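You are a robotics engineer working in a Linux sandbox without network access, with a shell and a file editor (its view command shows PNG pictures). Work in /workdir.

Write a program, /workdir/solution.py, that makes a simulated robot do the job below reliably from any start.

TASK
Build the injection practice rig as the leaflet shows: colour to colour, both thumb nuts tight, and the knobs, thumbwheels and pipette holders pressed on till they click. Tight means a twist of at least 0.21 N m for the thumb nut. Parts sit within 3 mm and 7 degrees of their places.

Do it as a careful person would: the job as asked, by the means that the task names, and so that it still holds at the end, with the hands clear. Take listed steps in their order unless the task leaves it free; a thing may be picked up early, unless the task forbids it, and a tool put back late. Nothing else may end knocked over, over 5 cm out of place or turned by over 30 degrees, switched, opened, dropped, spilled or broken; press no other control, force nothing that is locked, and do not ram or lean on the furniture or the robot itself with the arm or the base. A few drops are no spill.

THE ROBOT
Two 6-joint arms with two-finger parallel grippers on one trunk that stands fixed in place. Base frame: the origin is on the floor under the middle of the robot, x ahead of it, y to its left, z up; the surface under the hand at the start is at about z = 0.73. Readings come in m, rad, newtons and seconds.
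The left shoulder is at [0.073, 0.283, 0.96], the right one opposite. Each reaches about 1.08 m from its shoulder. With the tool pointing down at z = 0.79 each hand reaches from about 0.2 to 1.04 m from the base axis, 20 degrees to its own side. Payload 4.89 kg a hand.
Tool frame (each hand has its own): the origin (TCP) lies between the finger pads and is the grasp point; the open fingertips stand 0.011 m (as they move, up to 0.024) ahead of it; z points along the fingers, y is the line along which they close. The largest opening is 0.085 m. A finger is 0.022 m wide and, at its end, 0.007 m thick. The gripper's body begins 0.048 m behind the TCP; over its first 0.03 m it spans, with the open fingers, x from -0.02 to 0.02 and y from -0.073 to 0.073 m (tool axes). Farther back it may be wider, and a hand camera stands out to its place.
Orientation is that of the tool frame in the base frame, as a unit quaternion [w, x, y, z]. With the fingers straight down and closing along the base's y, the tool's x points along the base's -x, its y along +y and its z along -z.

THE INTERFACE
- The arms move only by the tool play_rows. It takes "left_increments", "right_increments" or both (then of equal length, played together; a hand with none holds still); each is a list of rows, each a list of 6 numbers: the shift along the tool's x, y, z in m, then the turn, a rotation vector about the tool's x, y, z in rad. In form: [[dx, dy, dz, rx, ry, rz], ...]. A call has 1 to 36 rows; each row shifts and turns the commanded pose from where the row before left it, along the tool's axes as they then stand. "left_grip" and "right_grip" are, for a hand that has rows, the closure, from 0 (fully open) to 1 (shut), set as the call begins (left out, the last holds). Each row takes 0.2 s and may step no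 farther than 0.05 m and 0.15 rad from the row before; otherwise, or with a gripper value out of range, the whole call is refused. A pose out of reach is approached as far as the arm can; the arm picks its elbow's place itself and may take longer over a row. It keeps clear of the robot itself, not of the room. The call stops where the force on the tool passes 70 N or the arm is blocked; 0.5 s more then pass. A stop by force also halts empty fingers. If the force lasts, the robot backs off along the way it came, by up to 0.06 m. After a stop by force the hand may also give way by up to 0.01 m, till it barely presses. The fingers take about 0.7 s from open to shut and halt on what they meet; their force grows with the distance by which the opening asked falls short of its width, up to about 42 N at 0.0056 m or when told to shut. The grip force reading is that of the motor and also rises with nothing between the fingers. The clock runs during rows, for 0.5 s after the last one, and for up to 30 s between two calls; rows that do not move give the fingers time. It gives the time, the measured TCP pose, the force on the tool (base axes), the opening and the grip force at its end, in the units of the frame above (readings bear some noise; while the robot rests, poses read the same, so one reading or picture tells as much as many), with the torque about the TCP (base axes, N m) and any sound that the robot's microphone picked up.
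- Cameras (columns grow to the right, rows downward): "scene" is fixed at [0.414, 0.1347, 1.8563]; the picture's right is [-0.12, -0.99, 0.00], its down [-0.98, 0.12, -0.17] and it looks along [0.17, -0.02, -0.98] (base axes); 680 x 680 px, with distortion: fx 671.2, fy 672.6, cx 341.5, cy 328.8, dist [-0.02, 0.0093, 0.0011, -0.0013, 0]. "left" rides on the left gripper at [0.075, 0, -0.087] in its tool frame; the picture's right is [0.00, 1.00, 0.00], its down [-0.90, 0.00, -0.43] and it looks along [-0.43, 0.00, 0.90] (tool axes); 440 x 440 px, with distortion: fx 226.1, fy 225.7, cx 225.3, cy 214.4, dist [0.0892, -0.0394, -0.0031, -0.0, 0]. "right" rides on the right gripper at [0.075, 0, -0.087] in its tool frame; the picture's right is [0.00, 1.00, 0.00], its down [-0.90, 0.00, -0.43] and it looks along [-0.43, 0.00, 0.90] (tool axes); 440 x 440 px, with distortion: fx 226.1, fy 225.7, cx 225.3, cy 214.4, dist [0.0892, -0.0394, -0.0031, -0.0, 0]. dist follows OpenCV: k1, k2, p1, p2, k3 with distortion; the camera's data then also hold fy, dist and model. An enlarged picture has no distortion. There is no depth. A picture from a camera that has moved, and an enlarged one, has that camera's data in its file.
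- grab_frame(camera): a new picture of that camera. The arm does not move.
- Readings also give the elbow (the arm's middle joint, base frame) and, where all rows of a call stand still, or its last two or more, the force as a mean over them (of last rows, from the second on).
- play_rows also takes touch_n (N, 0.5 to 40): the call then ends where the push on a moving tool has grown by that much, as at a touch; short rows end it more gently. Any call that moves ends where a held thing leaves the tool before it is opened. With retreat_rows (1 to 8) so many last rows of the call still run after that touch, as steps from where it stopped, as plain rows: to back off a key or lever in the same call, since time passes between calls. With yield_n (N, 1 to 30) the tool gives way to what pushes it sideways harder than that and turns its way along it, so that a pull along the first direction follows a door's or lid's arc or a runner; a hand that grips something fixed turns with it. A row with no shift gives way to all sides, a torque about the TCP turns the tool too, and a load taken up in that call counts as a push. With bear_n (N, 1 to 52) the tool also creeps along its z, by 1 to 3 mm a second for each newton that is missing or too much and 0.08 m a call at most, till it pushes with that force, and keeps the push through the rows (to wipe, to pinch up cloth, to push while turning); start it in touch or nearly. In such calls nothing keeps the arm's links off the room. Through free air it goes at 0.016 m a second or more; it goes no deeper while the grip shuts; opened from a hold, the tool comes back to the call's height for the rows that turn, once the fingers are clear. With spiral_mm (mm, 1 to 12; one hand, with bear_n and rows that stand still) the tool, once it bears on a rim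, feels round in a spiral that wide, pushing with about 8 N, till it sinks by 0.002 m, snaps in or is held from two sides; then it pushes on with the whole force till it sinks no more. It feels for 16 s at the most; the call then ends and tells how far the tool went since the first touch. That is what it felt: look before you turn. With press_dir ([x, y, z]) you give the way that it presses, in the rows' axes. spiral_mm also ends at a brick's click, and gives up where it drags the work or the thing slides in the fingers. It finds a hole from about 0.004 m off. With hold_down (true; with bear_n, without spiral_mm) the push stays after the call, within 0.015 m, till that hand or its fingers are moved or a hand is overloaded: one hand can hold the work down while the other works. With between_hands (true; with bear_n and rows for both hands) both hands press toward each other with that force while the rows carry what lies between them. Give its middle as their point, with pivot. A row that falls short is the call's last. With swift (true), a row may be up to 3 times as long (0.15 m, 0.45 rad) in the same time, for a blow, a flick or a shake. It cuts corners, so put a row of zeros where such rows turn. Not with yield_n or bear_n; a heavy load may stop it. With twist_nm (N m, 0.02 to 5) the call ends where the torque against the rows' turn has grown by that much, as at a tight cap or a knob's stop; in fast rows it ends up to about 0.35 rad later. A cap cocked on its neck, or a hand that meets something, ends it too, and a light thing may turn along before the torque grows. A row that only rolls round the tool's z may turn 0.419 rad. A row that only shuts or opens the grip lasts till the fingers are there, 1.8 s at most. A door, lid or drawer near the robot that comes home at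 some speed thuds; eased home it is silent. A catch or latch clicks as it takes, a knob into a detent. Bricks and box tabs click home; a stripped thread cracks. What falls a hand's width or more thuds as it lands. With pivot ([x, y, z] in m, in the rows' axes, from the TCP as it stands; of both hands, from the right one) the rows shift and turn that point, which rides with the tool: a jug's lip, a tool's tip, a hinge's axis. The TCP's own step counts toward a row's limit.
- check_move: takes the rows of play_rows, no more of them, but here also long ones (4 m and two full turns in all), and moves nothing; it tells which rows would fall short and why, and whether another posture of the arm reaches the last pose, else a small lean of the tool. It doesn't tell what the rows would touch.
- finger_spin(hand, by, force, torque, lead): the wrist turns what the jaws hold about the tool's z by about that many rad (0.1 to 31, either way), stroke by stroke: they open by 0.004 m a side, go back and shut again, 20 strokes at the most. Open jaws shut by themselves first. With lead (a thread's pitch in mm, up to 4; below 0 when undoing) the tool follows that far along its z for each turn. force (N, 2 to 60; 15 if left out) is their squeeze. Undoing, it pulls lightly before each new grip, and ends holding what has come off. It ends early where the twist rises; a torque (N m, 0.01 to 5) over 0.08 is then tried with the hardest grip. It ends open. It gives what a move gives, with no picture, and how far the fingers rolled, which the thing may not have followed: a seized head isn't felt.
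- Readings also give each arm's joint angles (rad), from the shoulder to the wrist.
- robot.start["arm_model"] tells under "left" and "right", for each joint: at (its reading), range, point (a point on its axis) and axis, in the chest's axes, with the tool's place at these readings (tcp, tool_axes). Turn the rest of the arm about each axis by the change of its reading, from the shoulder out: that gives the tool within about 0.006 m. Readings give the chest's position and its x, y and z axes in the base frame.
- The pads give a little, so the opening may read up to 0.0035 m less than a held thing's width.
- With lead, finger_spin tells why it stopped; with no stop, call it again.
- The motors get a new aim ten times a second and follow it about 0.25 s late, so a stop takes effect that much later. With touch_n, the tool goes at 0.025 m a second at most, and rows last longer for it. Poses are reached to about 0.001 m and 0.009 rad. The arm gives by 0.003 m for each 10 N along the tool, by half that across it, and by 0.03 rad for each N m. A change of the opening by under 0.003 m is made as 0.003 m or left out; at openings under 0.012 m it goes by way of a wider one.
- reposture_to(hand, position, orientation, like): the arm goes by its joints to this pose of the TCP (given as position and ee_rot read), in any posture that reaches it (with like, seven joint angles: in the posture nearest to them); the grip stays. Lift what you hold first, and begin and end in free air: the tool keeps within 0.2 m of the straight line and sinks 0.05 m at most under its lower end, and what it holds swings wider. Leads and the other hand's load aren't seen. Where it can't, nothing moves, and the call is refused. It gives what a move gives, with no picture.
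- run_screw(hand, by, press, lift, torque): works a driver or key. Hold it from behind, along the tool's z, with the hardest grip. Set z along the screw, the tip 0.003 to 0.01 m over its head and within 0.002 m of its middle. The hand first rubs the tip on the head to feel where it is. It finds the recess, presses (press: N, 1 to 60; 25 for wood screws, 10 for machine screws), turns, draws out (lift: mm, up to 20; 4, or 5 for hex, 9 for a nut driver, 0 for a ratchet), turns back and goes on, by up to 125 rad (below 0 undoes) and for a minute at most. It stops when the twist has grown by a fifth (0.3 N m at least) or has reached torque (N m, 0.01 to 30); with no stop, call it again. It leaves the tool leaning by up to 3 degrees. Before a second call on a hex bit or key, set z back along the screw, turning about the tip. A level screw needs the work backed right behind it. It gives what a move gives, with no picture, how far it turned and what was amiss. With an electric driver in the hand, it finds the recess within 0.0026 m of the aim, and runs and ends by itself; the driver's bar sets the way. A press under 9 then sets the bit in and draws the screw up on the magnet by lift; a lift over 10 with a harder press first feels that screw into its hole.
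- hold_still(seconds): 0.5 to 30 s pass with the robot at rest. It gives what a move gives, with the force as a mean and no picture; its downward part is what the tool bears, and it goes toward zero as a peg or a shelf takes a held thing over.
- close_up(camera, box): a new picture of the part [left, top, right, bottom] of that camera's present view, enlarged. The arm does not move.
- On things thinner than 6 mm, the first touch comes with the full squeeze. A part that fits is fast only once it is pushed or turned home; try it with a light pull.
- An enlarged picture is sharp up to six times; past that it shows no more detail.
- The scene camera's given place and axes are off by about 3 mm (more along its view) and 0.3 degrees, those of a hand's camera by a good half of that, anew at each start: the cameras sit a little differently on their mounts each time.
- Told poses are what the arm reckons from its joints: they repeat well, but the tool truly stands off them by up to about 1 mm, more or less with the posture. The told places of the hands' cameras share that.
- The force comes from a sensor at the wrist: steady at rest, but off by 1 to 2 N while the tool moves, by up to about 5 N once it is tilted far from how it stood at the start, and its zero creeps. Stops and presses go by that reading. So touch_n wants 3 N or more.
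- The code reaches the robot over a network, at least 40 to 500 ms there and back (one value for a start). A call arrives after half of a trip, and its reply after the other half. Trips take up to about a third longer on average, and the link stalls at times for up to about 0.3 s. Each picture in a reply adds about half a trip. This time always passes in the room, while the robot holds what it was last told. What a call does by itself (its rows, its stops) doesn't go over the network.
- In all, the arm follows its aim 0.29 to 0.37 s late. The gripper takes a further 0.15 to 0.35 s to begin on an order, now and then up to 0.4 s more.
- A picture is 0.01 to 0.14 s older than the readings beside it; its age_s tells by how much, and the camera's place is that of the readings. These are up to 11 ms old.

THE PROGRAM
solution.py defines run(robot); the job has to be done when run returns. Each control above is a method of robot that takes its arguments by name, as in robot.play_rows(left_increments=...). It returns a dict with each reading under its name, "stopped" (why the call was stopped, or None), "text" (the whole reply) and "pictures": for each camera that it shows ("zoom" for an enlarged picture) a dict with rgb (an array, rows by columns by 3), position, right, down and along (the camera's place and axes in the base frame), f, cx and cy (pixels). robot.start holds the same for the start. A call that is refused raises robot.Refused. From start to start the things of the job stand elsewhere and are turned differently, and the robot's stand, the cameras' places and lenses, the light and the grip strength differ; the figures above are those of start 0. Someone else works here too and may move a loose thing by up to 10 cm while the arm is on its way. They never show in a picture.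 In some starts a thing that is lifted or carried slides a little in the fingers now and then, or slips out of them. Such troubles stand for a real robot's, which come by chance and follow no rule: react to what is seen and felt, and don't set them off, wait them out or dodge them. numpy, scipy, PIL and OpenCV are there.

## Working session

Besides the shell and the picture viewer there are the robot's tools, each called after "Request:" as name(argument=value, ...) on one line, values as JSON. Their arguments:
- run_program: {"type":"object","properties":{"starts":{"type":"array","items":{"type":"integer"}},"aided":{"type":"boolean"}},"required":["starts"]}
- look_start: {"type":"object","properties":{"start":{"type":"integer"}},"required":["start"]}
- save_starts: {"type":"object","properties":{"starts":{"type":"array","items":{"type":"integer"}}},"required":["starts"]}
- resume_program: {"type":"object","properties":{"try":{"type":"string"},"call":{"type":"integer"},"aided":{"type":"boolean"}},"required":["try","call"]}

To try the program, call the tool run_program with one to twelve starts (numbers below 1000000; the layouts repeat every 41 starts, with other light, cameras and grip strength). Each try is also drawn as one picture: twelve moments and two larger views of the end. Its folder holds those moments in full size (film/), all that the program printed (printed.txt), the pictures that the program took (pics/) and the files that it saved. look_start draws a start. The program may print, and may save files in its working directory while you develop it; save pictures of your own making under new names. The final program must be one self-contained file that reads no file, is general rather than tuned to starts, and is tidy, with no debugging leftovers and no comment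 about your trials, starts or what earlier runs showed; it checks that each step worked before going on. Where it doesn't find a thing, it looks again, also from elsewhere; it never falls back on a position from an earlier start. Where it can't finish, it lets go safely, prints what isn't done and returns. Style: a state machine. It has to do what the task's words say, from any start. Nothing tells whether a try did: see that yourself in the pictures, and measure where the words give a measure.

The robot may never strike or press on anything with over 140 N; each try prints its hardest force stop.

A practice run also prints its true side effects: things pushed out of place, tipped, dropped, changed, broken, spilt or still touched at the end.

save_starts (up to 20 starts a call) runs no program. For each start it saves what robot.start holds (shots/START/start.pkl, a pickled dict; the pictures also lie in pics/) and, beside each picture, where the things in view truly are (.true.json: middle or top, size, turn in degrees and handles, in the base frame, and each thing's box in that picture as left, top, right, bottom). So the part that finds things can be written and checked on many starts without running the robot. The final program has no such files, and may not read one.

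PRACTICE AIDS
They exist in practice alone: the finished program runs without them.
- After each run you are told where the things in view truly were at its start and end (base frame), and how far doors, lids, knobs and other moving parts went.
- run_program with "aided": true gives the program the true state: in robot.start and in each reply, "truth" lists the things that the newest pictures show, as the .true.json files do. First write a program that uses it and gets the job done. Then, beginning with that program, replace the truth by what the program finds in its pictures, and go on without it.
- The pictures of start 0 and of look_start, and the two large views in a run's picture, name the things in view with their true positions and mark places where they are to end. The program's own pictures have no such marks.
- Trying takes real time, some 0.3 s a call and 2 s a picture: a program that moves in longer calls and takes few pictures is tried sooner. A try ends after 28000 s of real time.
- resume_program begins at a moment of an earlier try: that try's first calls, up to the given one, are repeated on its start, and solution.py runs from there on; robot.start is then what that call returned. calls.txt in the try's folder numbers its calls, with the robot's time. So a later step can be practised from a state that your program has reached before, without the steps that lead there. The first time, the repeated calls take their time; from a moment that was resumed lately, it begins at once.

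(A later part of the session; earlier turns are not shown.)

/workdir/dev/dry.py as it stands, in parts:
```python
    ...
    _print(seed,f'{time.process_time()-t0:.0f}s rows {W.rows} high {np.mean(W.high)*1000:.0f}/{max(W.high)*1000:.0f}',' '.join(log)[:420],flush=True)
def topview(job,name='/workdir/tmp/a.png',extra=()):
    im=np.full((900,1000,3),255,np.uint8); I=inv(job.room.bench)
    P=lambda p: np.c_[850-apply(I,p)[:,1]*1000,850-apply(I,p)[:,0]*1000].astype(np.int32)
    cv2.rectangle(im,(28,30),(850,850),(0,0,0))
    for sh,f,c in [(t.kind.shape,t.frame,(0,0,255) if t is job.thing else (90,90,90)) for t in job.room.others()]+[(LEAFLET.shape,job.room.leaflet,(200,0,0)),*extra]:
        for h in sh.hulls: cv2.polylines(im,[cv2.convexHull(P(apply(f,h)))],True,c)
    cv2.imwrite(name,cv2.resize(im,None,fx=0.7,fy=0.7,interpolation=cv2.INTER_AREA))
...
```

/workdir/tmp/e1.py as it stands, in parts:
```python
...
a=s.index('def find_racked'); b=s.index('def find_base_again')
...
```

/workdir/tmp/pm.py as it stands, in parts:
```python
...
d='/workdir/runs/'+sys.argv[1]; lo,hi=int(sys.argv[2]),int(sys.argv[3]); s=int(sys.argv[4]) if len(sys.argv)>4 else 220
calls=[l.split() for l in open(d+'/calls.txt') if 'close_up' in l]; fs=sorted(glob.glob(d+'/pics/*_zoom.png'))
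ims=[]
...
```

Request:
run_program(starts=[711,712,713,714,715,716,717,718,719,720,721,722])

```text
start 711: the program ran to its end; ended at 1294 s after 537 calls; force stops 0; side effects: none; picture: runs/045_start711/film.png
truly, at the start (base frame, m): injection rig base middle [0.766, 0.27, 0.776], turned -83.0 degrees; riser block middle [0.819, 0.608, 0.737], turned 150.0 degrees; teal coarse drive middle [0.687, 0.621, 0.745], turned 8.0 degrees; fine drive middle [0.496, 0.404, 0.739], turned -136.0 degrees; gold holder arm middle [0.633, 0.241, 0.74], turned -145.0 degrees; teal injector barrel middle [0.764, 0.553, 0.757], turned -118.0 degrees; riser block middle [0.646, 0.164, 0.737], turned -109.0 degrees; red coarse drive middle [0.642, -0.159, 0.745], turned -141.0 degrees; fine drive middle [0.658, 0.032, 0.739], turned -136.0 degrees; gold holder arm middle [0.901, -0.056, 0.74], turned -97.0 degrees; red injector barrel middle [0.933, 0.042, 0.757], turned -131.0 degrees; round stage insert middle [0.86, 0.459, 0.737], turned -83.0 degrees; practice dish middle [0.849, 0.071, 0.736], turned -54.0 degrees; thumb nut middle [0.9, 0.637, 0.738], turned -65.0 degrees; blue drive knob middle [0.604, 0.449, 0.739], turned -10.0 degrees; black injector thumbwheel middle [0.65, 0.482, 0.738], turned 101.0 degrees
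truly, at the end (base frame, m): injection rig base middle [0.766, 0.27, 0.776], turned -83.0 degrees; riser block middle [0.781, 0.402, 0.753], turned -83.0 degrees; teal coarse drive middle [0.764, 0.402, 0.775], turned -84.0 degrees; fine drive middle [0.781, 0.403, 0.791], turned -84.0 degrees; gold holder arm middle [0.782, 0.391, 0.81], turned -83.0 degrees; teal injector barrel middle [0.716, 0.335, 0.773], turned 168.0 degrees; riser block middle [0.811, 0.144, 0.753], turned 97.0 degrees; red coarse drive middle [0.794, 0.142, 0.775], turned -83.0 degrees; fine drive middle [0.81, 0.145, 0.791], turned 97.0 degrees; gold holder arm middle [0.809, 0.156, 0.81], turned 97.0 degrees; red injector barrel middle [0.733, 0.196, 0.773], turned 73.0 degrees; round stage insert middle [0.795, 0.274, 0.756], turned -107.0 degrees; practice dish middle [0.796, 0.273, 0.765], turned -27.0 degrees; thumb nut middle [0.78, 0.413, 0.82], turned 107.0 degrees; blue drive knob middle [0.744, 0.409, 0.791], turned 12.0 degrees; black injector thumbwheel middle [0.716, 0.335, 0.8], turned -172.0 degrees
teal coarse drive: the part slipped out
red coarse drive: the part slipped out
fine drive on the red side: the part slipped out
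thumb nut on the teal side: tight at 0.31 N m
thumb nut on the red side: tight at 0.29 N m
teal barrel: the part slipped out
The rig is built.

start 712: the program ran to its end; ended at 1149 s after 461 calls; force stops 0; side effects: none; picture: runs/045_start712/film.png
truly, at the start (base frame, m): injection rig base middle [0.624, 0.094, 0.776], turned -96.0 degrees; riser block middle [0.665, 0.303, 0.737], turned -134.0 degrees; teal coarse drive middle [0.467, 0.317, 0.745], turned 159.0 degrees; fine drive middle [0.459, 0.166, 0.739], turned -36.0 degrees; gold holder arm middle [0.724, 0.395, 0.74], turned 40.0 degrees; teal injector barrel middle [0.586, 0.303, 0.757], turned 150.0 degrees; riser block middle [0.608, -0.147, 0.737], turned 23.0 degrees; red coarse drive middle [0.417, -0.067, 0.745], turned 95.0 degrees; fine drive middle [0.478, 0.059, 0.739], turned -110.0 degrees; gold holder arm middle [0.478, -0.169, 0.74], turned -98.0 degrees; red injector barrel middle [0.742, -0.267, 0.757], turned -76.0 degrees; round stage insert middle [0.772, 0.288, 0.737], turned -54.0 degrees; practice dish middle [0.53, -0.229, 0.736], turned -19.0 degrees; thumb nut middle [0.649, 0.42, 0.738], turned -87.0 degrees; blue drive knob middle [0.855, 0.405, 0.739], turned 158.0 degrees; black injector thumbwheel middle [0.917, 0.378, 0.738], turned 164.0 degrees
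truly, at the end (base frame, m): injection rig base middle [0.623, 0.094, 0.776], turned -96.0 degrees; riser block middle [0.668, 0.22, 0.753], turned -96.0 degrees; teal coarse drive middle [0.65, 0.222, 0.775], turned -96.0 degrees; fine drive middle [0.668, 0.22, 0.791], turned -96.0 degrees; gold holder arm middle [0.665, 0.209, 0.81], turned -96.0 degrees; teal injector barrel middle [0.589, 0.168, 0.773], turned -165.0 degrees; red coarse drive middle [0.623, -0.038, 0.775], turned -96.0 degrees; fine drive middle [0.64, -0.039, 0.791], turned 84.0 degrees; gold holder arm middle [0.64, -0.028, 0.81], turned 84.0 degrees; red injector barrel middle [0.575, 0.029, 0.773], turned -136.0 degrees; round stage insert middle [0.653, 0.091, 0.756], turned 68.0 degrees; practice dish middle [0.653, 0.09, 0.765], turned -39.0 degrees; thumb nut middle [0.668, 0.23, 0.82], turned -107.0 degrees; blue drive knob middle [0.632, 0.233, 0.791], turned 52.0 degrees; black injector thumbwheel middle [0.589, 0.168, 0.8], turned 79.0 degrees; teal pipette holder middle [0.658, 0.146, 0.809], turned -97.0 degrees
thumb nut on the teal side: tight at 0.29 N m
thumb nut on the red side: tight at 0.30 N m
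The rig is built.

start 713: the program ran to its end; ended at 1108 s after 454 calls; force stops 0; side effects: none; picture: runs/045_start713/film.png
truly, at the start (base frame, m): injection rig base middle [0.698, 0.144, 0.776], turned -90.0 degrees; riser block middle [0.781, 0.5, 0.737], turned -139.0 degrees; teal coarse drive middle [0.547, 0.33, 0.745], turned 159.0 degrees; fine drive middle [0.581, 0.225, 0.739], turned 68.0 degrees; gold holder arm middle [0.651, 0.423, 0.74], turned -179.0 degrees; teal injector barrel middle [0.764, 0.36, 0.757], turned 21.0 degrees; riser block middle [0.55, -0.243, 0.737], turned 6.0 degrees; red coarse drive middle [0.731, -0.141, 0.745], turned 49.0 degrees; fine drive middle [0.496, 0.083, 0.739], turned -116.0 degrees; gold holder arm middle [0.574, 0.081, 0.74], turned -145.0 degrees; red injector barrel middle [0.546, -0.09, 0.757], turned -113.0 degrees; round stage insert middle [0.868, 0.345, 0.737], turned -77.0 degrees; practice dish middle [0.897, -0.129, 0.736], turned 7.0 degrees; thumb nut middle [0.475, 0.522, 0.738], turned 103.0 degrees; blue drive knob middle [0.563, 0.411, 0.739], turned -104.0 degrees; black injector thumbwheel middle [0.884, 0.443, 0.738], turned -150.0 degrees
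truly, at the end (base frame, m): injection rig base middle [0.699, 0.143, 0.776], turned -90.0 degrees; riser block middle [0.729, 0.274, 0.753], turned -90.0 degrees; teal coarse drive middle [0.712, 0.274, 0.775], turned -90.0 degrees; fine drive middle [0.729, 0.274, 0.791], turned -91.0 degrees; gold holder arm middle [0.729, 0.262, 0.81], turned -90.0 degrees; teal injector barrel middle [0.657, 0.214, 0.773], turned 177.0 degrees; red coarse drive middle [0.711, 0.012, 0.775], turned -90.0 degrees; fine drive middle [0.729, 0.013, 0.791], turned 89.0 degrees; gold holder arm middle [0.729, 0.024, 0.81], turned 90.0 degrees; red injector barrel middle [0.657, 0.074, 0.773], turned 13.0 degrees; round stage insert middle [0.729, 0.144, 0.756], turned 74.0 degrees; practice dish middle [0.729, 0.144, 0.765], turned 14.0 degrees; thumb nut middle [0.729, 0.283, 0.82], turned -94.0 degrees; blue drive knob middle [0.693, 0.283, 0.791], turned -56.0 degrees; black injector thumbwheel middle [0.657, 0.214, 0.8], turned -53.0 degrees; teal pipette holder middle [0.729, 0.199, 0.809], turned -90.0 degrees
thumb nut on the teal side: tight at 0.36 N m
thumb nut on the red side: tight at 0.29 N m
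The rig is built.

start 714: the program ran to its end; ended at 954 s after 452 calls; force stops 0; side effects: none; picture: runs/045_start714/film.png
truly, at the start (base frame, m): injection rig base middle [0.632, 0.133, 0.776], turned -91.0 degrees; riser block middle [0.659, 0.347, 0.737], turned -50.0 degrees; teal coarse drive middle [0.379, 0.235, 0.745], turned -1.0 degrees; fine drive middle [0.545, 0.427, 0.739], turned -55.0 degrees; gold holder arm middle [0.636, 0.425, 0.74], turned -17.0 degrees; teal injector barrel middle [0.468, 0.147, 0.757], turned 127.0 degrees; riser block middle [0.718, -0.161, 0.737], turned -154.0 degrees; red coarse drive middle [0.433, -0.073, 0.745], turned 41.0 degrees; fine drive middle [0.573, -0.093, 0.739], turned -23.0 degrees; gold holder arm middle [0.492, -0.202, 0.74], turned -13.0 degrees; red injector barrel middle [0.578, -0.195, 0.757], turned -172.0 degrees; round stage insert middle [0.765, 0.278, 0.737], turned -92.0 degrees; practice dish middle [0.782, -0.098, 0.736], turned -52.0 degrees; thumb nut middle [0.905, 0.313, 0.738], turned -151.0 degrees; blue drive knob middle [0.618, 0.487, 0.739], turned -153.0 degrees; black injector thumbwheel middle [0.785, 0.379, 0.738], turned 21.0 degrees
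truly, at the end (base frame, m): injection rig base middle [0.633, 0.134, 0.776], turned -91.0 degrees; riser block middle [0.666, 0.263, 0.753], turned -91.0 degrees; teal coarse drive middle [0.649, 0.264, 0.775], turned -91.0 degrees; fine drive middle [0.666, 0.263, 0.791], turned -92.0 degrees; gold holder arm middle [0.665, 0.252, 0.81], turned -91.0 degrees; teal injector barrel middle [0.593, 0.204, 0.773], turned 103.0 degrees; riser block middle [0.66, 0.003, 0.753], turned 88.0 degrees; red coarse drive middle [0.644, 0.002, 0.775], turned -91.0 degrees; fine drive middle [0.66, 0.003, 0.791], turned 89.0 degrees; gold holder arm middle [0.661, 0.014, 0.81], turned 89.0 degrees; red injector barrel middle [0.59, 0.065, 0.773], turned -21.0 degrees; round stage insert middle [0.663, 0.133, 0.756], turned -26.0 degrees; practice dish middle [0.664, 0.134, 0.765], turned 7.0 degrees; thumb nut middle [0.666, 0.273, 0.82], turned -134.0 degrees; blue drive knob middle [0.63, 0.274, 0.791], turned 19.0 degrees; black injector thumbwheel middle [0.593, 0.204, 0.8], turned -115.0 degrees
thumb nut on the teal side: tight at 0.30 N m
thumb nut on the red side: tight at 0.35 N m
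The rig is built.

start 715: the program ran to its end; ended at 1110 s after 512 calls; force stops 0; side effects: none; picture: runs/045_start715/film.png
truly, at the start (base frame, m): injection rig base middle [0.651, 0.149, 0.776], turned -92.0 degrees; riser block middle [0.465, 0.242, 0.737], turned 162.0 degrees; teal coarse drive middle [0.719, 0.419, 0.745], turned 110.0 degrees; fine drive middle [0.868, 0.519, 0.739], turned 5.0 degrees; gold holder arm middle [0.622, 0.403, 0.74], turned 59.0 degrees; teal injector barrel middle [0.425, 0.341, 0.757], turned 56.0 degrees; riser block middle [0.514, 0.179, 0.737], turned -43.0 degrees; red coarse drive middle [0.608, -0.061, 0.745], turned -85.0 degrees; fine drive middle [0.438, 0.092, 0.739], turned 105.0 degrees; gold holder arm middle [0.483, -0.021, 0.74], turned 4.0 degrees; red injector barrel middle [0.757, -0.12, 0.757], turned 49.0 degrees; round stage insert middle [0.709, 0.527, 0.737], turned 73.0 degrees; practice dish middle [0.608, -0.171, 0.736], turned 145.0 degrees; thumb nut middle [0.565, 0.492, 0.738], turned -165.0 degrees; blue drive knob middle [0.412, 0.423, 0.739], turned -132.0 degrees; black injector thumbwheel middle [0.865, 0.452, 0.738], turned 56.0 degrees
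truly, at the end (base frame, m): injection rig base middle [0.651, 0.149, 0.776], turned -92.0 degrees; riser block middle [0.686, 0.277, 0.753], turned -92.0 degrees; teal coarse drive middle [0.669, 0.279, 0.775], turned -92.0 degrees; fine drive middle [0.685, 0.278, 0.791], turned -92.0 degrees; gold holder arm middle [0.685, 0.266, 0.81], turned -92.0 degrees; teal injector barrel middle [0.612, 0.22, 0.773], turned 40.0 degrees; riser block middle [0.677, 0.018, 0.753], turned 88.0 degrees; red coarse drive middle [0.66, 0.018, 0.775], turned -92.0 degrees; fine drive middle [0.677, 0.018, 0.791], turned 88.0 degrees; gold holder arm middle [0.676, 0.029, 0.81], turned 89.0 degrees; red injector barrel middle [0.607, 0.08, 0.773], turned 66.0 degrees; round stage insert middle [0.68, 0.148, 0.756], turned -126.0 degrees; practice dish middle [0.681, 0.148, 0.765], turned 133.0 degrees; thumb nut middle [0.686, 0.288, 0.82], turned -2.0 degrees; blue drive knob middle [0.65, 0.289, 0.791], turned -112.0 degrees; black injector thumbwheel middle [0.612, 0.22, 0.8], turned 97.0 degrees
thumb nut on the teal side: tight at 0.31 N m
thumb nut on the red side: tight at 0.35 N m
thumbwheel on the red side: the part slipped out
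The rig is built.

start 716: the program ran to its end; ended at 1069 s after 486 calls; force stops 0; side effects: none; picture: runs/045_start716/film.png
truly, at the start (base frame, m): injection rig base middle [0.488, 0.253, 0.776], turned -10.0 degrees; riser block middle [0.653, 0.593, 0.737], turned 74.0 degrees; teal coarse drive middle [0.525, 0.58, 0.745], turned -130.0 degrees; fine drive middle [0.548, 0.469, 0.739], turned 150.0 degrees; gold holder arm middle [0.769, 0.463, 0.74], turned 172.0 degrees; teal injector barrel middle [0.654, 0.497, 0.757], turned -101.0 degrees; riser block middle [0.549, -0.093, 0.737], turned 36.0 degrees; red coarse drive middle [0.676, 0.073, 0.745], turned -162.0 degrees; fine drive middle [0.764, 0.063, 0.739], turned 166.0 degrees; gold holder arm middle [0.48, 0.087, 0.74], turned 60.0 degrees; red injector barrel middle [0.909, -0.062, 0.757], turned 162.0 degrees; round stage insert middle [0.866, 0.482, 0.737], turned 103.0 degrees; practice dish middle [0.55, 0.054, 0.736], turned -165.0 degrees; thumb nut middle [0.87, 0.596, 0.738], turned 11.0 degrees; blue drive knob middle [0.822, 0.576, 0.739], turned 106.0 degrees; black injector thumbwheel middle [0.638, 0.414, 0.738], turned -142.0 degrees
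truly, at the end (base frame, m): injection rig base middle [0.487, 0.252, 0.776], turned -10.0 degrees; riser block middle [0.365, 0.304, 0.753], turned -10.0 degrees; teal coarse drive middle [0.36, 0.288, 0.775], turned -9.0 degrees; fine drive middle [0.365, 0.304, 0.791], turned -9.0 degrees; gold holder arm middle [0.375, 0.302, 0.81], turned -10.0 degrees; teal injector barrel middle [0.411, 0.223, 0.773], turned 108.0 degrees; red coarse drive middle [0.619, 0.243, 0.775], turned -10.0 degrees; fine drive middle [0.621, 0.26, 0.791], turned 171.0 degrees; gold holder arm middle [0.61, 0.262, 0.81], turned 170.0 degrees; red injector barrel middle [0.55, 0.199, 0.773], turned 108.0 degrees; round stage insert middle [0.493, 0.282, 0.756], turned -135.0 degrees; practice dish middle [0.493, 0.282, 0.765], turned -95.0 degrees; thumb nut middle [0.354, 0.306, 0.82], turned 34.0 degrees; blue drive knob middle [0.349, 0.271, 0.791], turned 113.0 degrees; black injector thumbwheel middle [0.411, 0.223, 0.8], turned -162.0 degrees; teal pipette holder middle [0.437, 0.291, 0.81], turned -10.0 degrees
thumb nut on the teal side: tight at 0.30 N m
thumb nut on the red side: tight at 0.29 N m
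The rig is built.

start 717: the program ran to its end; ended at 990 s after 475 calls; force stops 0; side effects: none; picture: runs/045_start717/film.png
truly, at the start (base frame, m): injection rig base middle [0.621, 0.127, 0.776], turned -89.0 degrees; riser block middle [0.359, 0.186, 0.737], turned -149.0 degrees; teal coarse drive middle [0.525, 0.447, 0.745], turned -172.0 degrees; fine drive middle [0.74, 0.513, 0.739], turned 125.0 degrees; gold holder arm middle [0.638, 0.423, 0.74], turned -56.0 degrees; teal injector barrel middle [0.527, 0.344, 0.757], turned 147.0 degrees; riser block middle [0.551, -0.148, 0.737], turned 53.0 degrees; red coarse drive middle [0.49, -0.047, 0.745], turned -167.0 degrees; fine drive middle [0.667, -0.098, 0.739], turned -89.0 degrees; gold holder arm middle [0.843, -0.13, 0.74], turned 170.0 degrees; red injector barrel middle [0.796, -0.075, 0.757], turned -51.0 degrees; round stage insert middle [0.69, 0.339, 0.737], turned -93.0 degrees; practice dish middle [0.571, -0.079, 0.736], turned -161.0 degrees; thumb nut middle [0.752, 0.334, 0.738], turned -91.0 degrees; blue drive knob middle [0.733, 0.411, 0.739], turned 153.0 degrees; black injector thumbwheel middle [0.63, 0.497, 0.738], turned 110.0 degrees
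truly, at the end (base frame, m): injection rig base middle [0.621, 0.127, 0.776], turned -88.0 degrees; riser block middle [0.648, 0.258, 0.753], turned -89.0 degrees; teal coarse drive middle [0.631, 0.259, 0.775], turned -89.0 degrees; fine drive middle [0.648, 0.258, 0.791], turned -89.0 degrees; gold holder arm middle [0.648, 0.247, 0.81], turned -89.0 degrees; teal injector barrel middle [0.578, 0.196, 0.773], turned 44.0 degrees; red coarse drive middle [0.638, -0.004, 0.775], turned -88.0 degrees; fine drive middle [0.655, -0.001, 0.791], turned 91.0 degrees; gold holder arm middle [0.655, 0.009, 0.81], turned 91.0 degrees; red injector barrel middle [0.582, 0.056, 0.773], turned 35.0 degrees; round stage insert middle [0.652, 0.128, 0.756], turned -155.0 degrees; practice dish middle [0.652, 0.128, 0.765], turned -119.0 degrees; thumb nut middle [0.648, 0.268, 0.82], turned 38.0 degrees; blue drive knob middle [0.612, 0.267, 0.791], turned -165.0 degrees; black injector thumbwheel middle [0.578, 0.196, 0.8], turned 10.0 degrees; teal pipette holder middle [0.649, 0.185, 0.809], turned -89.0 degrees
thumb nut on the teal side: tight at 0.33 N m
thumb nut on the red side: tight at 0.34 N m
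The rig is built.

start 718: the program ran to its end; ended at 1075 s after 448 calls; force stops 0; side effects: none; picture: runs/045_start718/film.png
truly, at the start (base frame, m): injection rig base middle [0.551, 0.158, 0.776], turned -179.0 degrees; riser block middle [0.593, 0.462, 0.737], turned 170.0 degrees; teal coarse drive middle [0.685, 0.415, 0.745], turned -53.0 degrees; fine drive middle [0.505, 0.412, 0.739], turned 137.0 degrees; gold holder arm middle [0.515, 0.295, 0.74], turned 126.0 degrees; teal injector barrel middle [0.678, 0.276, 0.757], turned -96.0 degrees; riser block middle [0.509, 0.019, 0.737], turned 13.0 degrees; red coarse drive middle [0.521, -0.286, 0.745], turned 39.0 degrees; fine drive middle [0.737, 0.025, 0.739], turned -3.0 degrees; gold holder arm middle [0.651, -0.125, 0.74], turned -158.0 degrees; red injector barrel middle [0.571, -0.182, 0.757], turned -82.0 degrees; round stage insert middle [0.809, 0.319, 0.737], turned -31.0 degrees; practice dish middle [0.651, 0.033, 0.736], turned -20.0 degrees; thumb nut middle [0.769, 0.453, 0.738], turned -83.0 degrees; blue drive knob middle [0.976, 0.452, 0.739], turned -176.0 degrees; black injector thumbwheel middle [0.594, 0.314, 0.738], turned -84.0 degrees
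truly, at the end (base frame, m): injection rig base middle [0.551, 0.159, 0.776], turned -179.0 degrees; riser block middle [0.681, 0.133, 0.753], turned -179.0 degrees; teal coarse drive middle [0.681, 0.149, 0.775], turned -178.0 degrees; fine drive middle [0.681, 0.133, 0.791], turned -179.0 degrees; gold holder arm middle [0.67, 0.132, 0.81], turned -178.0 degrees; teal injector barrel middle [0.62, 0.203, 0.773], turned 38.0 degrees; riser block middle [0.421, 0.126, 0.753], turned 1.0 degrees; red coarse drive middle [0.42, 0.143, 0.775], turned -178.0 degrees; fine drive middle [0.421, 0.125, 0.791], turned 1.0 degrees; gold holder arm middle [0.433, 0.125, 0.81], turned 2.0 degrees; red injector barrel middle [0.48, 0.2, 0.773], turned 49.0 degrees; round stage insert middle [0.552, 0.129, 0.756], turned -47.0 degrees; practice dish middle [0.552, 0.129, 0.765], turned -4.0 degrees; thumb nut middle [0.691, 0.133, 0.82], turned 66.0 degrees; blue drive knob middle [0.69, 0.169, 0.791], turned -160.0 degrees; black injector thumbwheel middle [0.62, 0.203, 0.8], turned 101.0 degrees
thumb nut on the teal side: tight at 0.32 N m
thumb nut on the red side: tight at 0.32 N m
The rig is built.

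start 719: the program ran to its end; ended at 1176 s after 534 calls; force stops 0; side effects: none; picture: runs/045_start719/film.png
truly, at the start (base frame, m): injection rig base middle [0.657, 0.311, 0.776], turned -88.0 degrees; riser block middle [0.511, 0.427, 0.737], turned 55.0 degrees; teal coarse drive middle [0.697, 0.635, 0.745], turned 94.0 degrees; fine drive middle [0.746, 0.561, 0.739], turned 2.0 degrees; gold holder arm middle [0.63, 0.52, 0.74], turned 27.0 degrees; teal injector barrel middle [0.886, 0.683, 0.757], turned -57.0 degrees; riser block middle [0.779, 0.113, 0.737], turned 61.0 degrees; red coarse drive middle [0.685, -0.022, 0.745], turned -118.0 degrees; fine drive middle [0.594, -0.032, 0.739], turned -38.0 degrees; gold holder arm middle [0.537, 0.321, 0.74], turned 108.0 degrees; red injector barrel middle [0.487, 0.223, 0.757], turned 69.0 degrees; round stage insert middle [0.583, 0.626, 0.737], turned 84.0 degrees; practice dish middle [0.672, 0.076, 0.736], turned -12.0 degrees; thumb nut middle [0.51, 0.678, 0.738], turned 106.0 degrees; blue drive knob middle [0.451, 0.645, 0.739], turned -115.0 degrees; black injector thumbwheel middle [0.808, 0.628, 0.738], turned 114.0 degrees
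truly, at the end (base frame, m): injection rig base middle [0.657, 0.311, 0.776], turned -89.0 degrees; riser block middle [0.683, 0.442, 0.753], turned -89.0 degrees; teal coarse drive middle [0.667, 0.442, 0.775], turned -88.0 degrees; fine drive middle [0.684, 0.442, 0.791], turned -89.0 degrees; gold holder arm middle [0.684, 0.43, 0.81], turned -89.0 degrees; teal injector barrel middle [0.614, 0.38, 0.773], turned -121.0 degrees; riser block middle [0.69, 0.181, 0.753], turned 92.0 degrees; red coarse drive middle [0.674, 0.18, 0.775], turned -88.0 degrees; fine drive middle [0.691, 0.182, 0.791], turned 91.0 degrees; gold holder arm middle [0.69, 0.193, 0.81], turned 91.0 degrees; red injector barrel middle [0.617, 0.24, 0.773], turned 106.0 degrees; round stage insert middle [0.686, 0.312, 0.756], turned 101.0 degrees; practice dish middle [0.686, 0.312, 0.765], turned -9.0 degrees; thumb nut middle [0.683, 0.452, 0.82], turned -77.0 degrees; blue drive knob middle [0.648, 0.451, 0.791], turned 167.0 degrees; black injector thumbwheel middle [0.614, 0.38, 0.8], turned 174.0 degrees
stage insert: the part slipped out
gold arm on the teal side: the part slipped out
gold arm on the red side: the part slipped out
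thumb nut on the teal side: tight at 0.34 N m
thumb nut on the red side: tight at 0.31 N m
knob on the teal side: the part slipped out
The rig is built.

start 720: the program ran to its end; ended at 1016 s after 462 calls; force stops 0; side effects: none; picture: runs/045_start720/film.png
truly, at the start (base frame, m): injection rig base middle [0.606, 0.206, 0.776], turned -86.0 degrees; riser block middle [0.414, 0.47, 0.737], turned -173.0 degrees; teal coarse drive middle [0.514, 0.542, 0.745], turned -11.0 degrees; fine drive middle [0.458, 0.102, 0.739], turned -87.0 degrees; gold holder arm middle [0.469, 0.279, 0.74], turned 2.0 degrees; teal injector barrel middle [0.497, 0.194, 0.757], turned -43.0 degrees; riser block middle [0.658, -0.102, 0.737], turned 90.0 degrees; red coarse drive middle [0.633, -0.004, 0.745], turned -88.0 degrees; fine drive middle [0.466, 0.007, 0.739], turned -18.0 degrees; gold holder arm middle [0.531, -0.124, 0.74], turned 139.0 degrees; red injector barrel middle [0.396, -0.118, 0.757], turned 135.0 degrees; round stage insert middle [0.701, 0.578, 0.737], turned 33.0 degrees; practice dish middle [0.723, -0.026, 0.736], turned -18.0 degrees; thumb nut middle [0.655, 0.496, 0.738], turned 25.0 degrees; blue drive knob middle [0.591, 0.597, 0.739], turned 94.0 degrees; black injector thumbwheel middle [0.577, 0.411, 0.738], turned -180.0 degrees
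truly, at the end (base frame, m): injection rig base middle [0.606, 0.206, 0.776], turned -85.0 degrees; riser block middle [0.626, 0.338, 0.753], turned -85.0 degrees; teal coarse drive middle [0.608, 0.338, 0.775], turned -86.0 degrees; fine drive middle [0.625, 0.338, 0.791], turned -86.0 degrees; gold holder arm middle [0.627, 0.327, 0.81], turned -85.0 degrees; teal injector barrel middle [0.559, 0.273, 0.773], turned -141.0 degrees; red coarse drive middle [0.631, 0.077, 0.775], turned -86.0 degrees; fine drive middle [0.647, 0.079, 0.791], turned 95.0 degrees; gold holder arm middle [0.646, 0.09, 0.81], turned 94.0 degrees; red injector barrel middle [0.571, 0.132, 0.773], turned 119.0 degrees; round stage insert middle [0.637, 0.209, 0.756], turned -155.0 degrees; practice dish middle [0.637, 0.209, 0.765], turned -36.0 degrees; thumb nut middle [0.625, 0.348, 0.82], turned 1.0 degrees; blue drive knob middle [0.589, 0.345, 0.791], turned -82.0 degrees; black injector thumbwheel middle [0.559, 0.273, 0.8], turned -110.0 degrees; teal pipette holder middle [0.632, 0.265, 0.809], turned -86.0 degrees
riser on the red side: the part slipped out
thumb nut on the teal side: tight at 0.35 N m
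thumb nut on the red side: tight at 0.40 N m
The rig is built.

start 721: the program ran to its end; ended at 992 s after 461 calls; force stops 0; side effects: none; picture: runs/045_start721/film.png
truly, at the start (base frame, m): injection rig base middle [0.694, 0.109, 0.776], turned -92.0 degrees; riser block middle [0.702, 0.423, 0.737], turned -1.0 degrees; teal coarse drive middle [0.601, 0.387, 0.745], turned -77.0 degrees; fine drive middle [0.476, 0.141, 0.739], turned -100.0 degrees; gold holder arm middle [0.813, 0.326, 0.74], turned 64.0 degrees; teal injector barrel middle [0.611, 0.474, 0.757], turned 144.0 degrees; riser block middle [0.846, -0.187, 0.737], turned 93.0 degrees; red coarse drive middle [0.689, -0.116, 0.745], turned -76.0 degrees; fine drive middle [0.567, -0.296, 0.739], turned -70.0 degrees; gold holder arm middle [0.696, -0.197, 0.74], turned 9.0 degrees; red injector barrel middle [0.456, 0.019, 0.757], turned 58.0 degrees; round stage insert middle [1.0, 0.403, 0.737], turned 2.0 degrees; practice dish middle [0.798, -0.119, 0.736], turned 49.0 degrees; thumb nut middle [0.547, 0.253, 0.738], turned -47.0 degrees; blue drive knob middle [0.66, 0.501, 0.739], turned 97.0 degrees; black injector thumbwheel middle [0.822, 0.409, 0.738], turned -62.0 degrees
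truly, at the end (base frame, m): injection rig base middle [0.694, 0.109, 0.776], turned -92.0 degrees; riser block middle [0.729, 0.238, 0.753], turned -92.0 degrees; teal coarse drive middle [0.712, 0.239, 0.775], turned -92.0 degrees; fine drive middle [0.73, 0.237, 0.791], turned -93.0 degrees; gold holder arm middle [0.729, 0.227, 0.81], turned -92.0 degrees; teal injector barrel middle [0.655, 0.18, 0.773], turned 31.0 degrees; riser block middle [0.72, -0.022, 0.753], turned 88.0 degrees; red coarse drive middle [0.703, -0.023, 0.775], turned -91.0 degrees; fine drive middle [0.719, -0.022, 0.791], turned 88.0 degrees; gold holder arm middle [0.719, -0.011, 0.81], turned 89.0 degrees; red injector barrel middle [0.65, 0.04, 0.773], turned 71.0 degrees; round stage insert middle [0.725, 0.108, 0.756], turned 108.0 degrees; practice dish middle [0.724, 0.107, 0.765], turned -74.0 degrees; thumb nut middle [0.73, 0.248, 0.82], turned -70.0 degrees; blue drive knob middle [0.694, 0.249, 0.791], turned -85.0 degrees; black injector thumbwheel middle [0.655, 0.18, 0.8], turned -178.0 degrees
thumb nut on the teal side: tight at 0.39 N m
thumb nut on the red side: tight at 0.29 N m
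The rig is built.

start 722: the program ran to its end; ended at 942 s after 441 calls; force stops 0; side effects: none; picture: runs/045_start722/film.png
truly, at the start (base frame, m): injection rig base middle [0.591, 0.231, 0.776], turned -83.0 degrees; riser block middle [0.652, 0.512, 0.737], turned 122.0 degrees; teal coarse drive middle [0.545, 0.446, 0.745], turned -129.0 degrees; fine drive middle [0.367, 0.454, 0.739], turned 154.0 degrees; gold holder arm middle [0.463, 0.268, 0.74], turned 54.0 degrees; teal injector barrel middle [0.509, 0.571, 0.757], turned -110.0 degrees; riser block middle [0.582, -0.007, 0.737], turned 173.0 degrees; red coarse drive middle [0.426, 0.041, 0.745], turned 39.0 degrees; fine drive middle [0.522, -0.183, 0.739], turned 38.0 degrees; gold holder arm middle [0.667, -0.007, 0.74], turned 57.0 degrees; red injector barrel middle [0.491, -0.099, 0.757], turned -34.0 degrees; round stage insert middle [0.702, 0.413, 0.737], turned -101.0 degrees; practice dish middle [0.47, 0.177, 0.736], turned -93.0 degrees; thumb nut middle [0.577, 0.616, 0.738], turned 154.0 degrees; blue drive knob middle [0.639, 0.608, 0.739], turned -112.0 degrees; black injector thumbwheel middle [0.749, 0.521, 0.738], turned 24.0 degrees
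truly, at the end (base frame, m): injection rig base middle [0.591, 0.231, 0.776], turned -83.0 degrees; riser block middle [0.605, 0.364, 0.753], turned -83.0 degrees; teal coarse drive middle [0.588, 0.363, 0.775], turned -83.0 degrees; fine drive middle [0.605, 0.364, 0.791], turned -83.0 degrees; gold holder arm middle [0.607, 0.352, 0.81], turned -84.0 degrees; teal injector barrel middle [0.541, 0.296, 0.773], turned 168.0 degrees; riser block middle [0.636, 0.105, 0.753], turned 97.0 degrees; red coarse drive middle [0.619, 0.103, 0.775], turned -83.0 degrees; fine drive middle [0.636, 0.106, 0.791], turned 97.0 degrees; gold holder arm middle [0.635, 0.117, 0.81], turned 96.0 degrees; red injector barrel middle [0.558, 0.157, 0.773], turned -125.0 degrees; round stage insert middle [0.62, 0.234, 0.756], turned -176.0 degrees; practice dish middle [0.62, 0.235, 0.765], turned 149.0 degrees; thumb nut middle [0.604, 0.374, 0.82], turned -32.0 degrees; blue drive knob middle [0.568, 0.369, 0.791], turned 166.0 degrees; black injector thumbwheel middle [0.541, 0.296, 0.8], turned 103.0 degrees
thumb nut on the teal side: tight at 0.30 N m
thumb nut on the red side: tight at 0.29 N m
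The rig is built.
```

```bash
cd /workdir; cmp solution.py tmp/final_v5.py && echo same; cat > tmp/ends.py <<'EOF'
"""ends.py BATCH: the teal and red inspection pictures of each try"""
import sys,glob,cv2,numpy as np
ims=[]
for d in sorted(glob.glob(f'/workdir/runs/{sys.argv[1]}_*')):
    fs=sorted(glob.glob(d+'/pics/*_zoom.png'),key=lambda f:int(f.split('/')[-1].split('_')[0]))
    for f in (fs[-6],fs[-4]):
        im=cv2.resize(cv2.imread(f),(240,240),interpolation=cv2.INTER_AREA); cv2.putText(im,d.split('start')[1],(2,14),0,0.5,(0,255,255),1); ims.append(im)
while len(ims)%6: ims.append(ims[0]*0)
cv2.imwrite('/workdir/tmp/a.png',np.vstack([np.hstack(ims[i:i+6]) for i in range(0,len(ims),6)]))
EOF
python tmp/ends.py 045
```

```text
same
```

View /workdir/tmp/a.png

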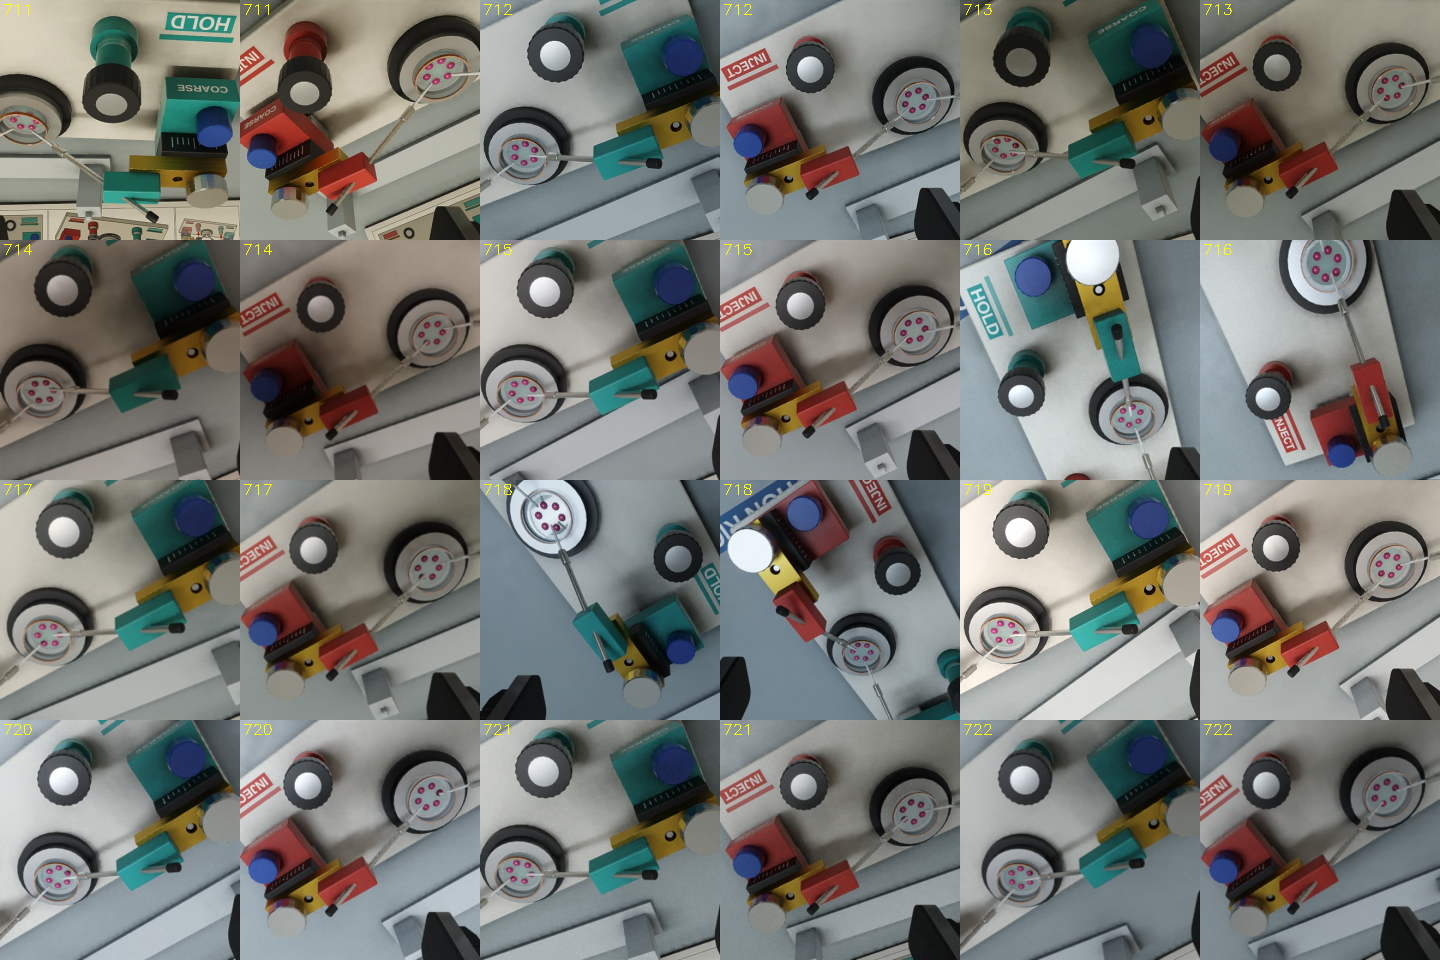

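```bash
cd /workdir && cmp solution.py tmp/final_v5.py && echo identical && python3 -m py_compile solution.py && echo compiles && wc -l solution.py && echo "--- imports" && grep -nE '^(import|from) ' solution.py && echo "--- file access / aids / leftovers" && grep -nE 'open\(|pickle|np\.load|np\.save|imwrite|imread|truth|TODO|DEBUG|debug|trace|start [0-9]+|trial|earlier run' solution.py; echo "--- prints"; grep -n 'print(' solution.py; echo "--- head"; sed -n 1,40p solution.py; echo "--- tail"; tail -n 90 solution.py
```

```text
identical
compiles
2169 solution.py
--- imports
8:import collections
9:import contextlib
10:import functools
11:import heapq
12:import itertools
13:import re
15:import cv2
16:import numpy as np
17:from scipy.spatial.distance import cdist
18:from scipy.spatial.transform import Rotation
--- file access / aids / leftovers
--- prints
1651:                print(f"{self.step.name}: {trouble}")
2073:        print(f"{self.step.name}: tight at {twists[-2]:.2f} N m")
2165:        print("Not done: " + ", ".join(left) if left else "The rig is built.")
--- head
"""Builds the injection practice rig as its leaflet shows.

The parts are found by fitting models of their edges to the pictures of the hands' cameras. A state machine (Job) then
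goes through the leaflet: it takes a part, measures it and its seat, lowers it by feel, screws or presses it home, and
looks at the result. A part that slips or has been moved is sought again and, if it has fallen over, stood up.
"""

import collections
import contextlib
import functools
import heapq
import itertools
import re

import cv2
import numpy as np
from scipy.spatial.distance import cdist
from scipy.spatial.transform import Rotation

MM = 0.001
DEG = np.pi / 180
BENCH_Z = 0.73
inv = np.linalg.inv
norm = np.linalg.norm


class Trouble(Exception):
    """Something did not go as planned."""


class NoWay(Trouble):
    """No free way leads to a pose."""


class Dropped(Trouble):
    """The held part has left the fingers."""


# ---------------------------------------------------------------- poses (4 x 4 matrices)

--- tail
        return self.verify

    def verify(self):
        """Looks whether the part sits on its seat; in doubt, from more sides."""
        thing, known = self.thing, self.room.known(self.thing)
        views = [self.arm.look_at(thing.surroundings(0.008))]
        match = refined(views, thing.kind, thing.frame, (1.5, 1.5, 0.3, 0.5, 0.5, 3), known)
        thing.frame = match.frame
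        if match.merit < 0.58 or self.height_on_seat(self.step) > 0.0025:
            self.check_base([self.arm.look_at(self.base.surroundings(0))])
            self.examine(match.frame)
        return self.next_step

    def press(self):
        """Presses on the part with the fingertips till it clicks."""
        step, (x, z, opening) = self.step, self.step.kind.button
        tools = [tool_pose((x, 0, z + fingertip(opening)), yaw) for yaw in (0, np.pi)]
        ways = [(cost + 0.5 * i, arm, self.seat(step) @ pose(yaw=turn) @ tool) for i, arm in enumerate(self.arms)
                for tool in tools for cost, turn in self.planner(self.thing).ways_on(arm, inv(tool), opening)]
        if not ways:
            raise Trouble("there is no room to press")
        _, arm, tool = min(ways, key=lambda way: way[0])
        self.use(arm)
        self.travel(raised(tool, 0.03))
        arm.grip(opening)
        arm.feel(0.034, 5)
        arm.bear(CLICK_FORCE, [arm.tool] * 6)
        arm.move(raised(tool, HOVER), first_step=0.02)
        arm.grip(2 * step.kind.half[1] + 0.008)
        return self.verify

    def accept(self):
        """The part is home and fast: from now on it belongs to the rig."""
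        thing, seat = self.thing, self.seat(self.step)
        thing.frame = seat @ pose(yaw=yaw_of(inv(seat) @ thing.frame) if thing.kind.is_round else 0)
        thing.seated = True
        return self.next_step

    # ------------------------------------------------------------ states: mishaps and the end

    def regroup(self):
        """Gets the hand into free air, and takes the job up again."""
        arm = self.arm
        if self.held is None:
            arm.grip(max(arm.opening + 0.006, self.grasp.opening if self.grasp else 0))
        if arm.tool[2, 3] < BENCH_Z + 0.16:
            arm.move(raised(arm.tool, 0.04), first_step=0.015)
        if self.step.thing is None:
            return self.survey if self.room else self.look_round
        if self.held is not None:
            return self.carry if self.grasp.spot is None and self.step.tries["trouble"] % 3 else self.set_down
        return self.search if self.thing.lost else self.next_step

    def inspect(self):
        """Looks once more at all that could have been knocked off since it went on."""
        self.inspections += 1
        loose = [step for step in self.steps if step.kind.depth < 0.02 and step.kind is not NUT]
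        for side in (*SIDES, None) if self.inspections < 4 else ():
            group = [step.thing for step in loose if step.side == side]
            box = np.vstack([thing.surroundings(0.004) for thing in group])
            views = [self.arm.look_at(box) for yaw in (150, 210) if self.view_from(box.mean(0), 0.14, yaw * DEG, 1)]
            for thing in group:
                match = refined(views, thing.kind, thing.frame, (1.5, 1.5, 1, 1, 1, 5), self.room.known(thing))
                if match.merit < 0.45 and match.extent > 20:
                    thing.seated, thing.lost = False, True
        return self.finish if all(step.is_done for step in self.steps) else self.next_step

    def give_up(self):
        """Puts down what is held, on the bench if it can, or else on what is under it."""
        if self.held is not None:
            with contextlib.suppress(Trouble, self.robot.Refused):
                self.set_down()
        if self.held is not None:
            with contextlib.suppress(Trouble, self.robot.Refused):
                self.arm.feel(self.arm.tool[2, 3] - BENCH_Z, 4)
                self.let_go()
        return self.finish

    def finish(self):
        for arm in self.arms if self.room else ():
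            with contextlib.suppress(Trouble, self.robot.Refused):
                self.park(arm)
        left = [step.name for step in self.steps if not step.is_done]
        left += [step.name + " (pressed, but no click)" for step in self.steps
                 if step.is_done and step.needs_fastening and not step.is_fast]
        print("Not done: " + ", ".join(left) if left else "The rig is built.")


def run(robot):
    Job(robot).run()
```

```bash
cd /workdir && ls && ls -d */045* 2>/dev/null | head -20; python3 tmp/ends.py 045 2>&1 | tail -n 40
```

```text
__pycache__
build.sh
dev
final.sh
pics
runs
shots
solution.py
src
start0
tmp
runs/045_start711
runs/045_start712
runs/045_start713
runs/045_start714
runs/045_start715
runs/045_start716
runs/045_start717
runs/045_start718
runs/045_start719
runs/045_start720
runs/045_start721
runs/045_start722
```

```bash
cd /workdir && for d in runs/045_start*; do echo "== $d"; cat $d/printed.txt; done
```

```text
== runs/045_start711
teal coarse drive: the part slipped out
red coarse drive: the part slipped out
fine drive on the red side: the part slipped out
thumb nut on the teal side: tight at 0.31 N m
thumb nut on the red side: tight at 0.29 N m
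teal barrel: the part slipped out
The rig is built.
== runs/045_start712
thumb nut on the teal side: tight at 0.29 N m
thumb nut on the red side: tight at 0.30 N m
The rig is built.
== runs/045_start713
thumb nut on the teal side: tight at 0.36 N m
thumb nut on the red side: tight at 0.29 N m
The rig is built.
== runs/045_start714
thumb nut on the teal side: tight at 0.30 N m
thumb nut on the red side: tight at 0.35 N m
The rig is built.
== runs/045_start715
thumb nut on the teal side: tight at 0.31 N m
thumb nut on the red side: tight at 0.35 N m
thumbwheel on the red side: the part slipped out
The rig is built.
== runs/045_start716
thumb nut on the teal side: tight at 0.30 N m
thumb nut on the red side: tight at 0.29 N m
The rig is built.
== runs/045_start717
thumb nut on the teal side: tight at 0.33 N m
thumb nut on the red side: tight at 0.34 N m
The rig is built.
== runs/045_start718
thumb nut on the teal side: tight at 0.32 N m
thumb nut on the red side: tight at 0.32 N m
The rig is built.
== runs/045_start719
stage insert: the part slipped out
gold arm on the teal side: the part slipped out
gold arm on the red side: the part slipped out
thumb nut on the teal side: tight at 0.34 N m
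thumb nut on the red side: tight at 0.31 N m
knob on the teal side: the part slipped out
The rig is built.
== runs/045_start720
riser on the red side: the part slipped out
thumb nut on the teal side: tight at 0.35 N m
thumb nut on the red side: tight at 0.40 N m
The rig is built.
== runs/045_start721
thumb nut on the teal side: tight at 0.39 N m
thumb nut on the red side: tight at 0.29 N m
The rig is built.
== runs/045_start722
thumb nut on the teal side: tight at 0.30 N m
thumb nut on the red side: tight at 0.29 N m
The rig is built.
```

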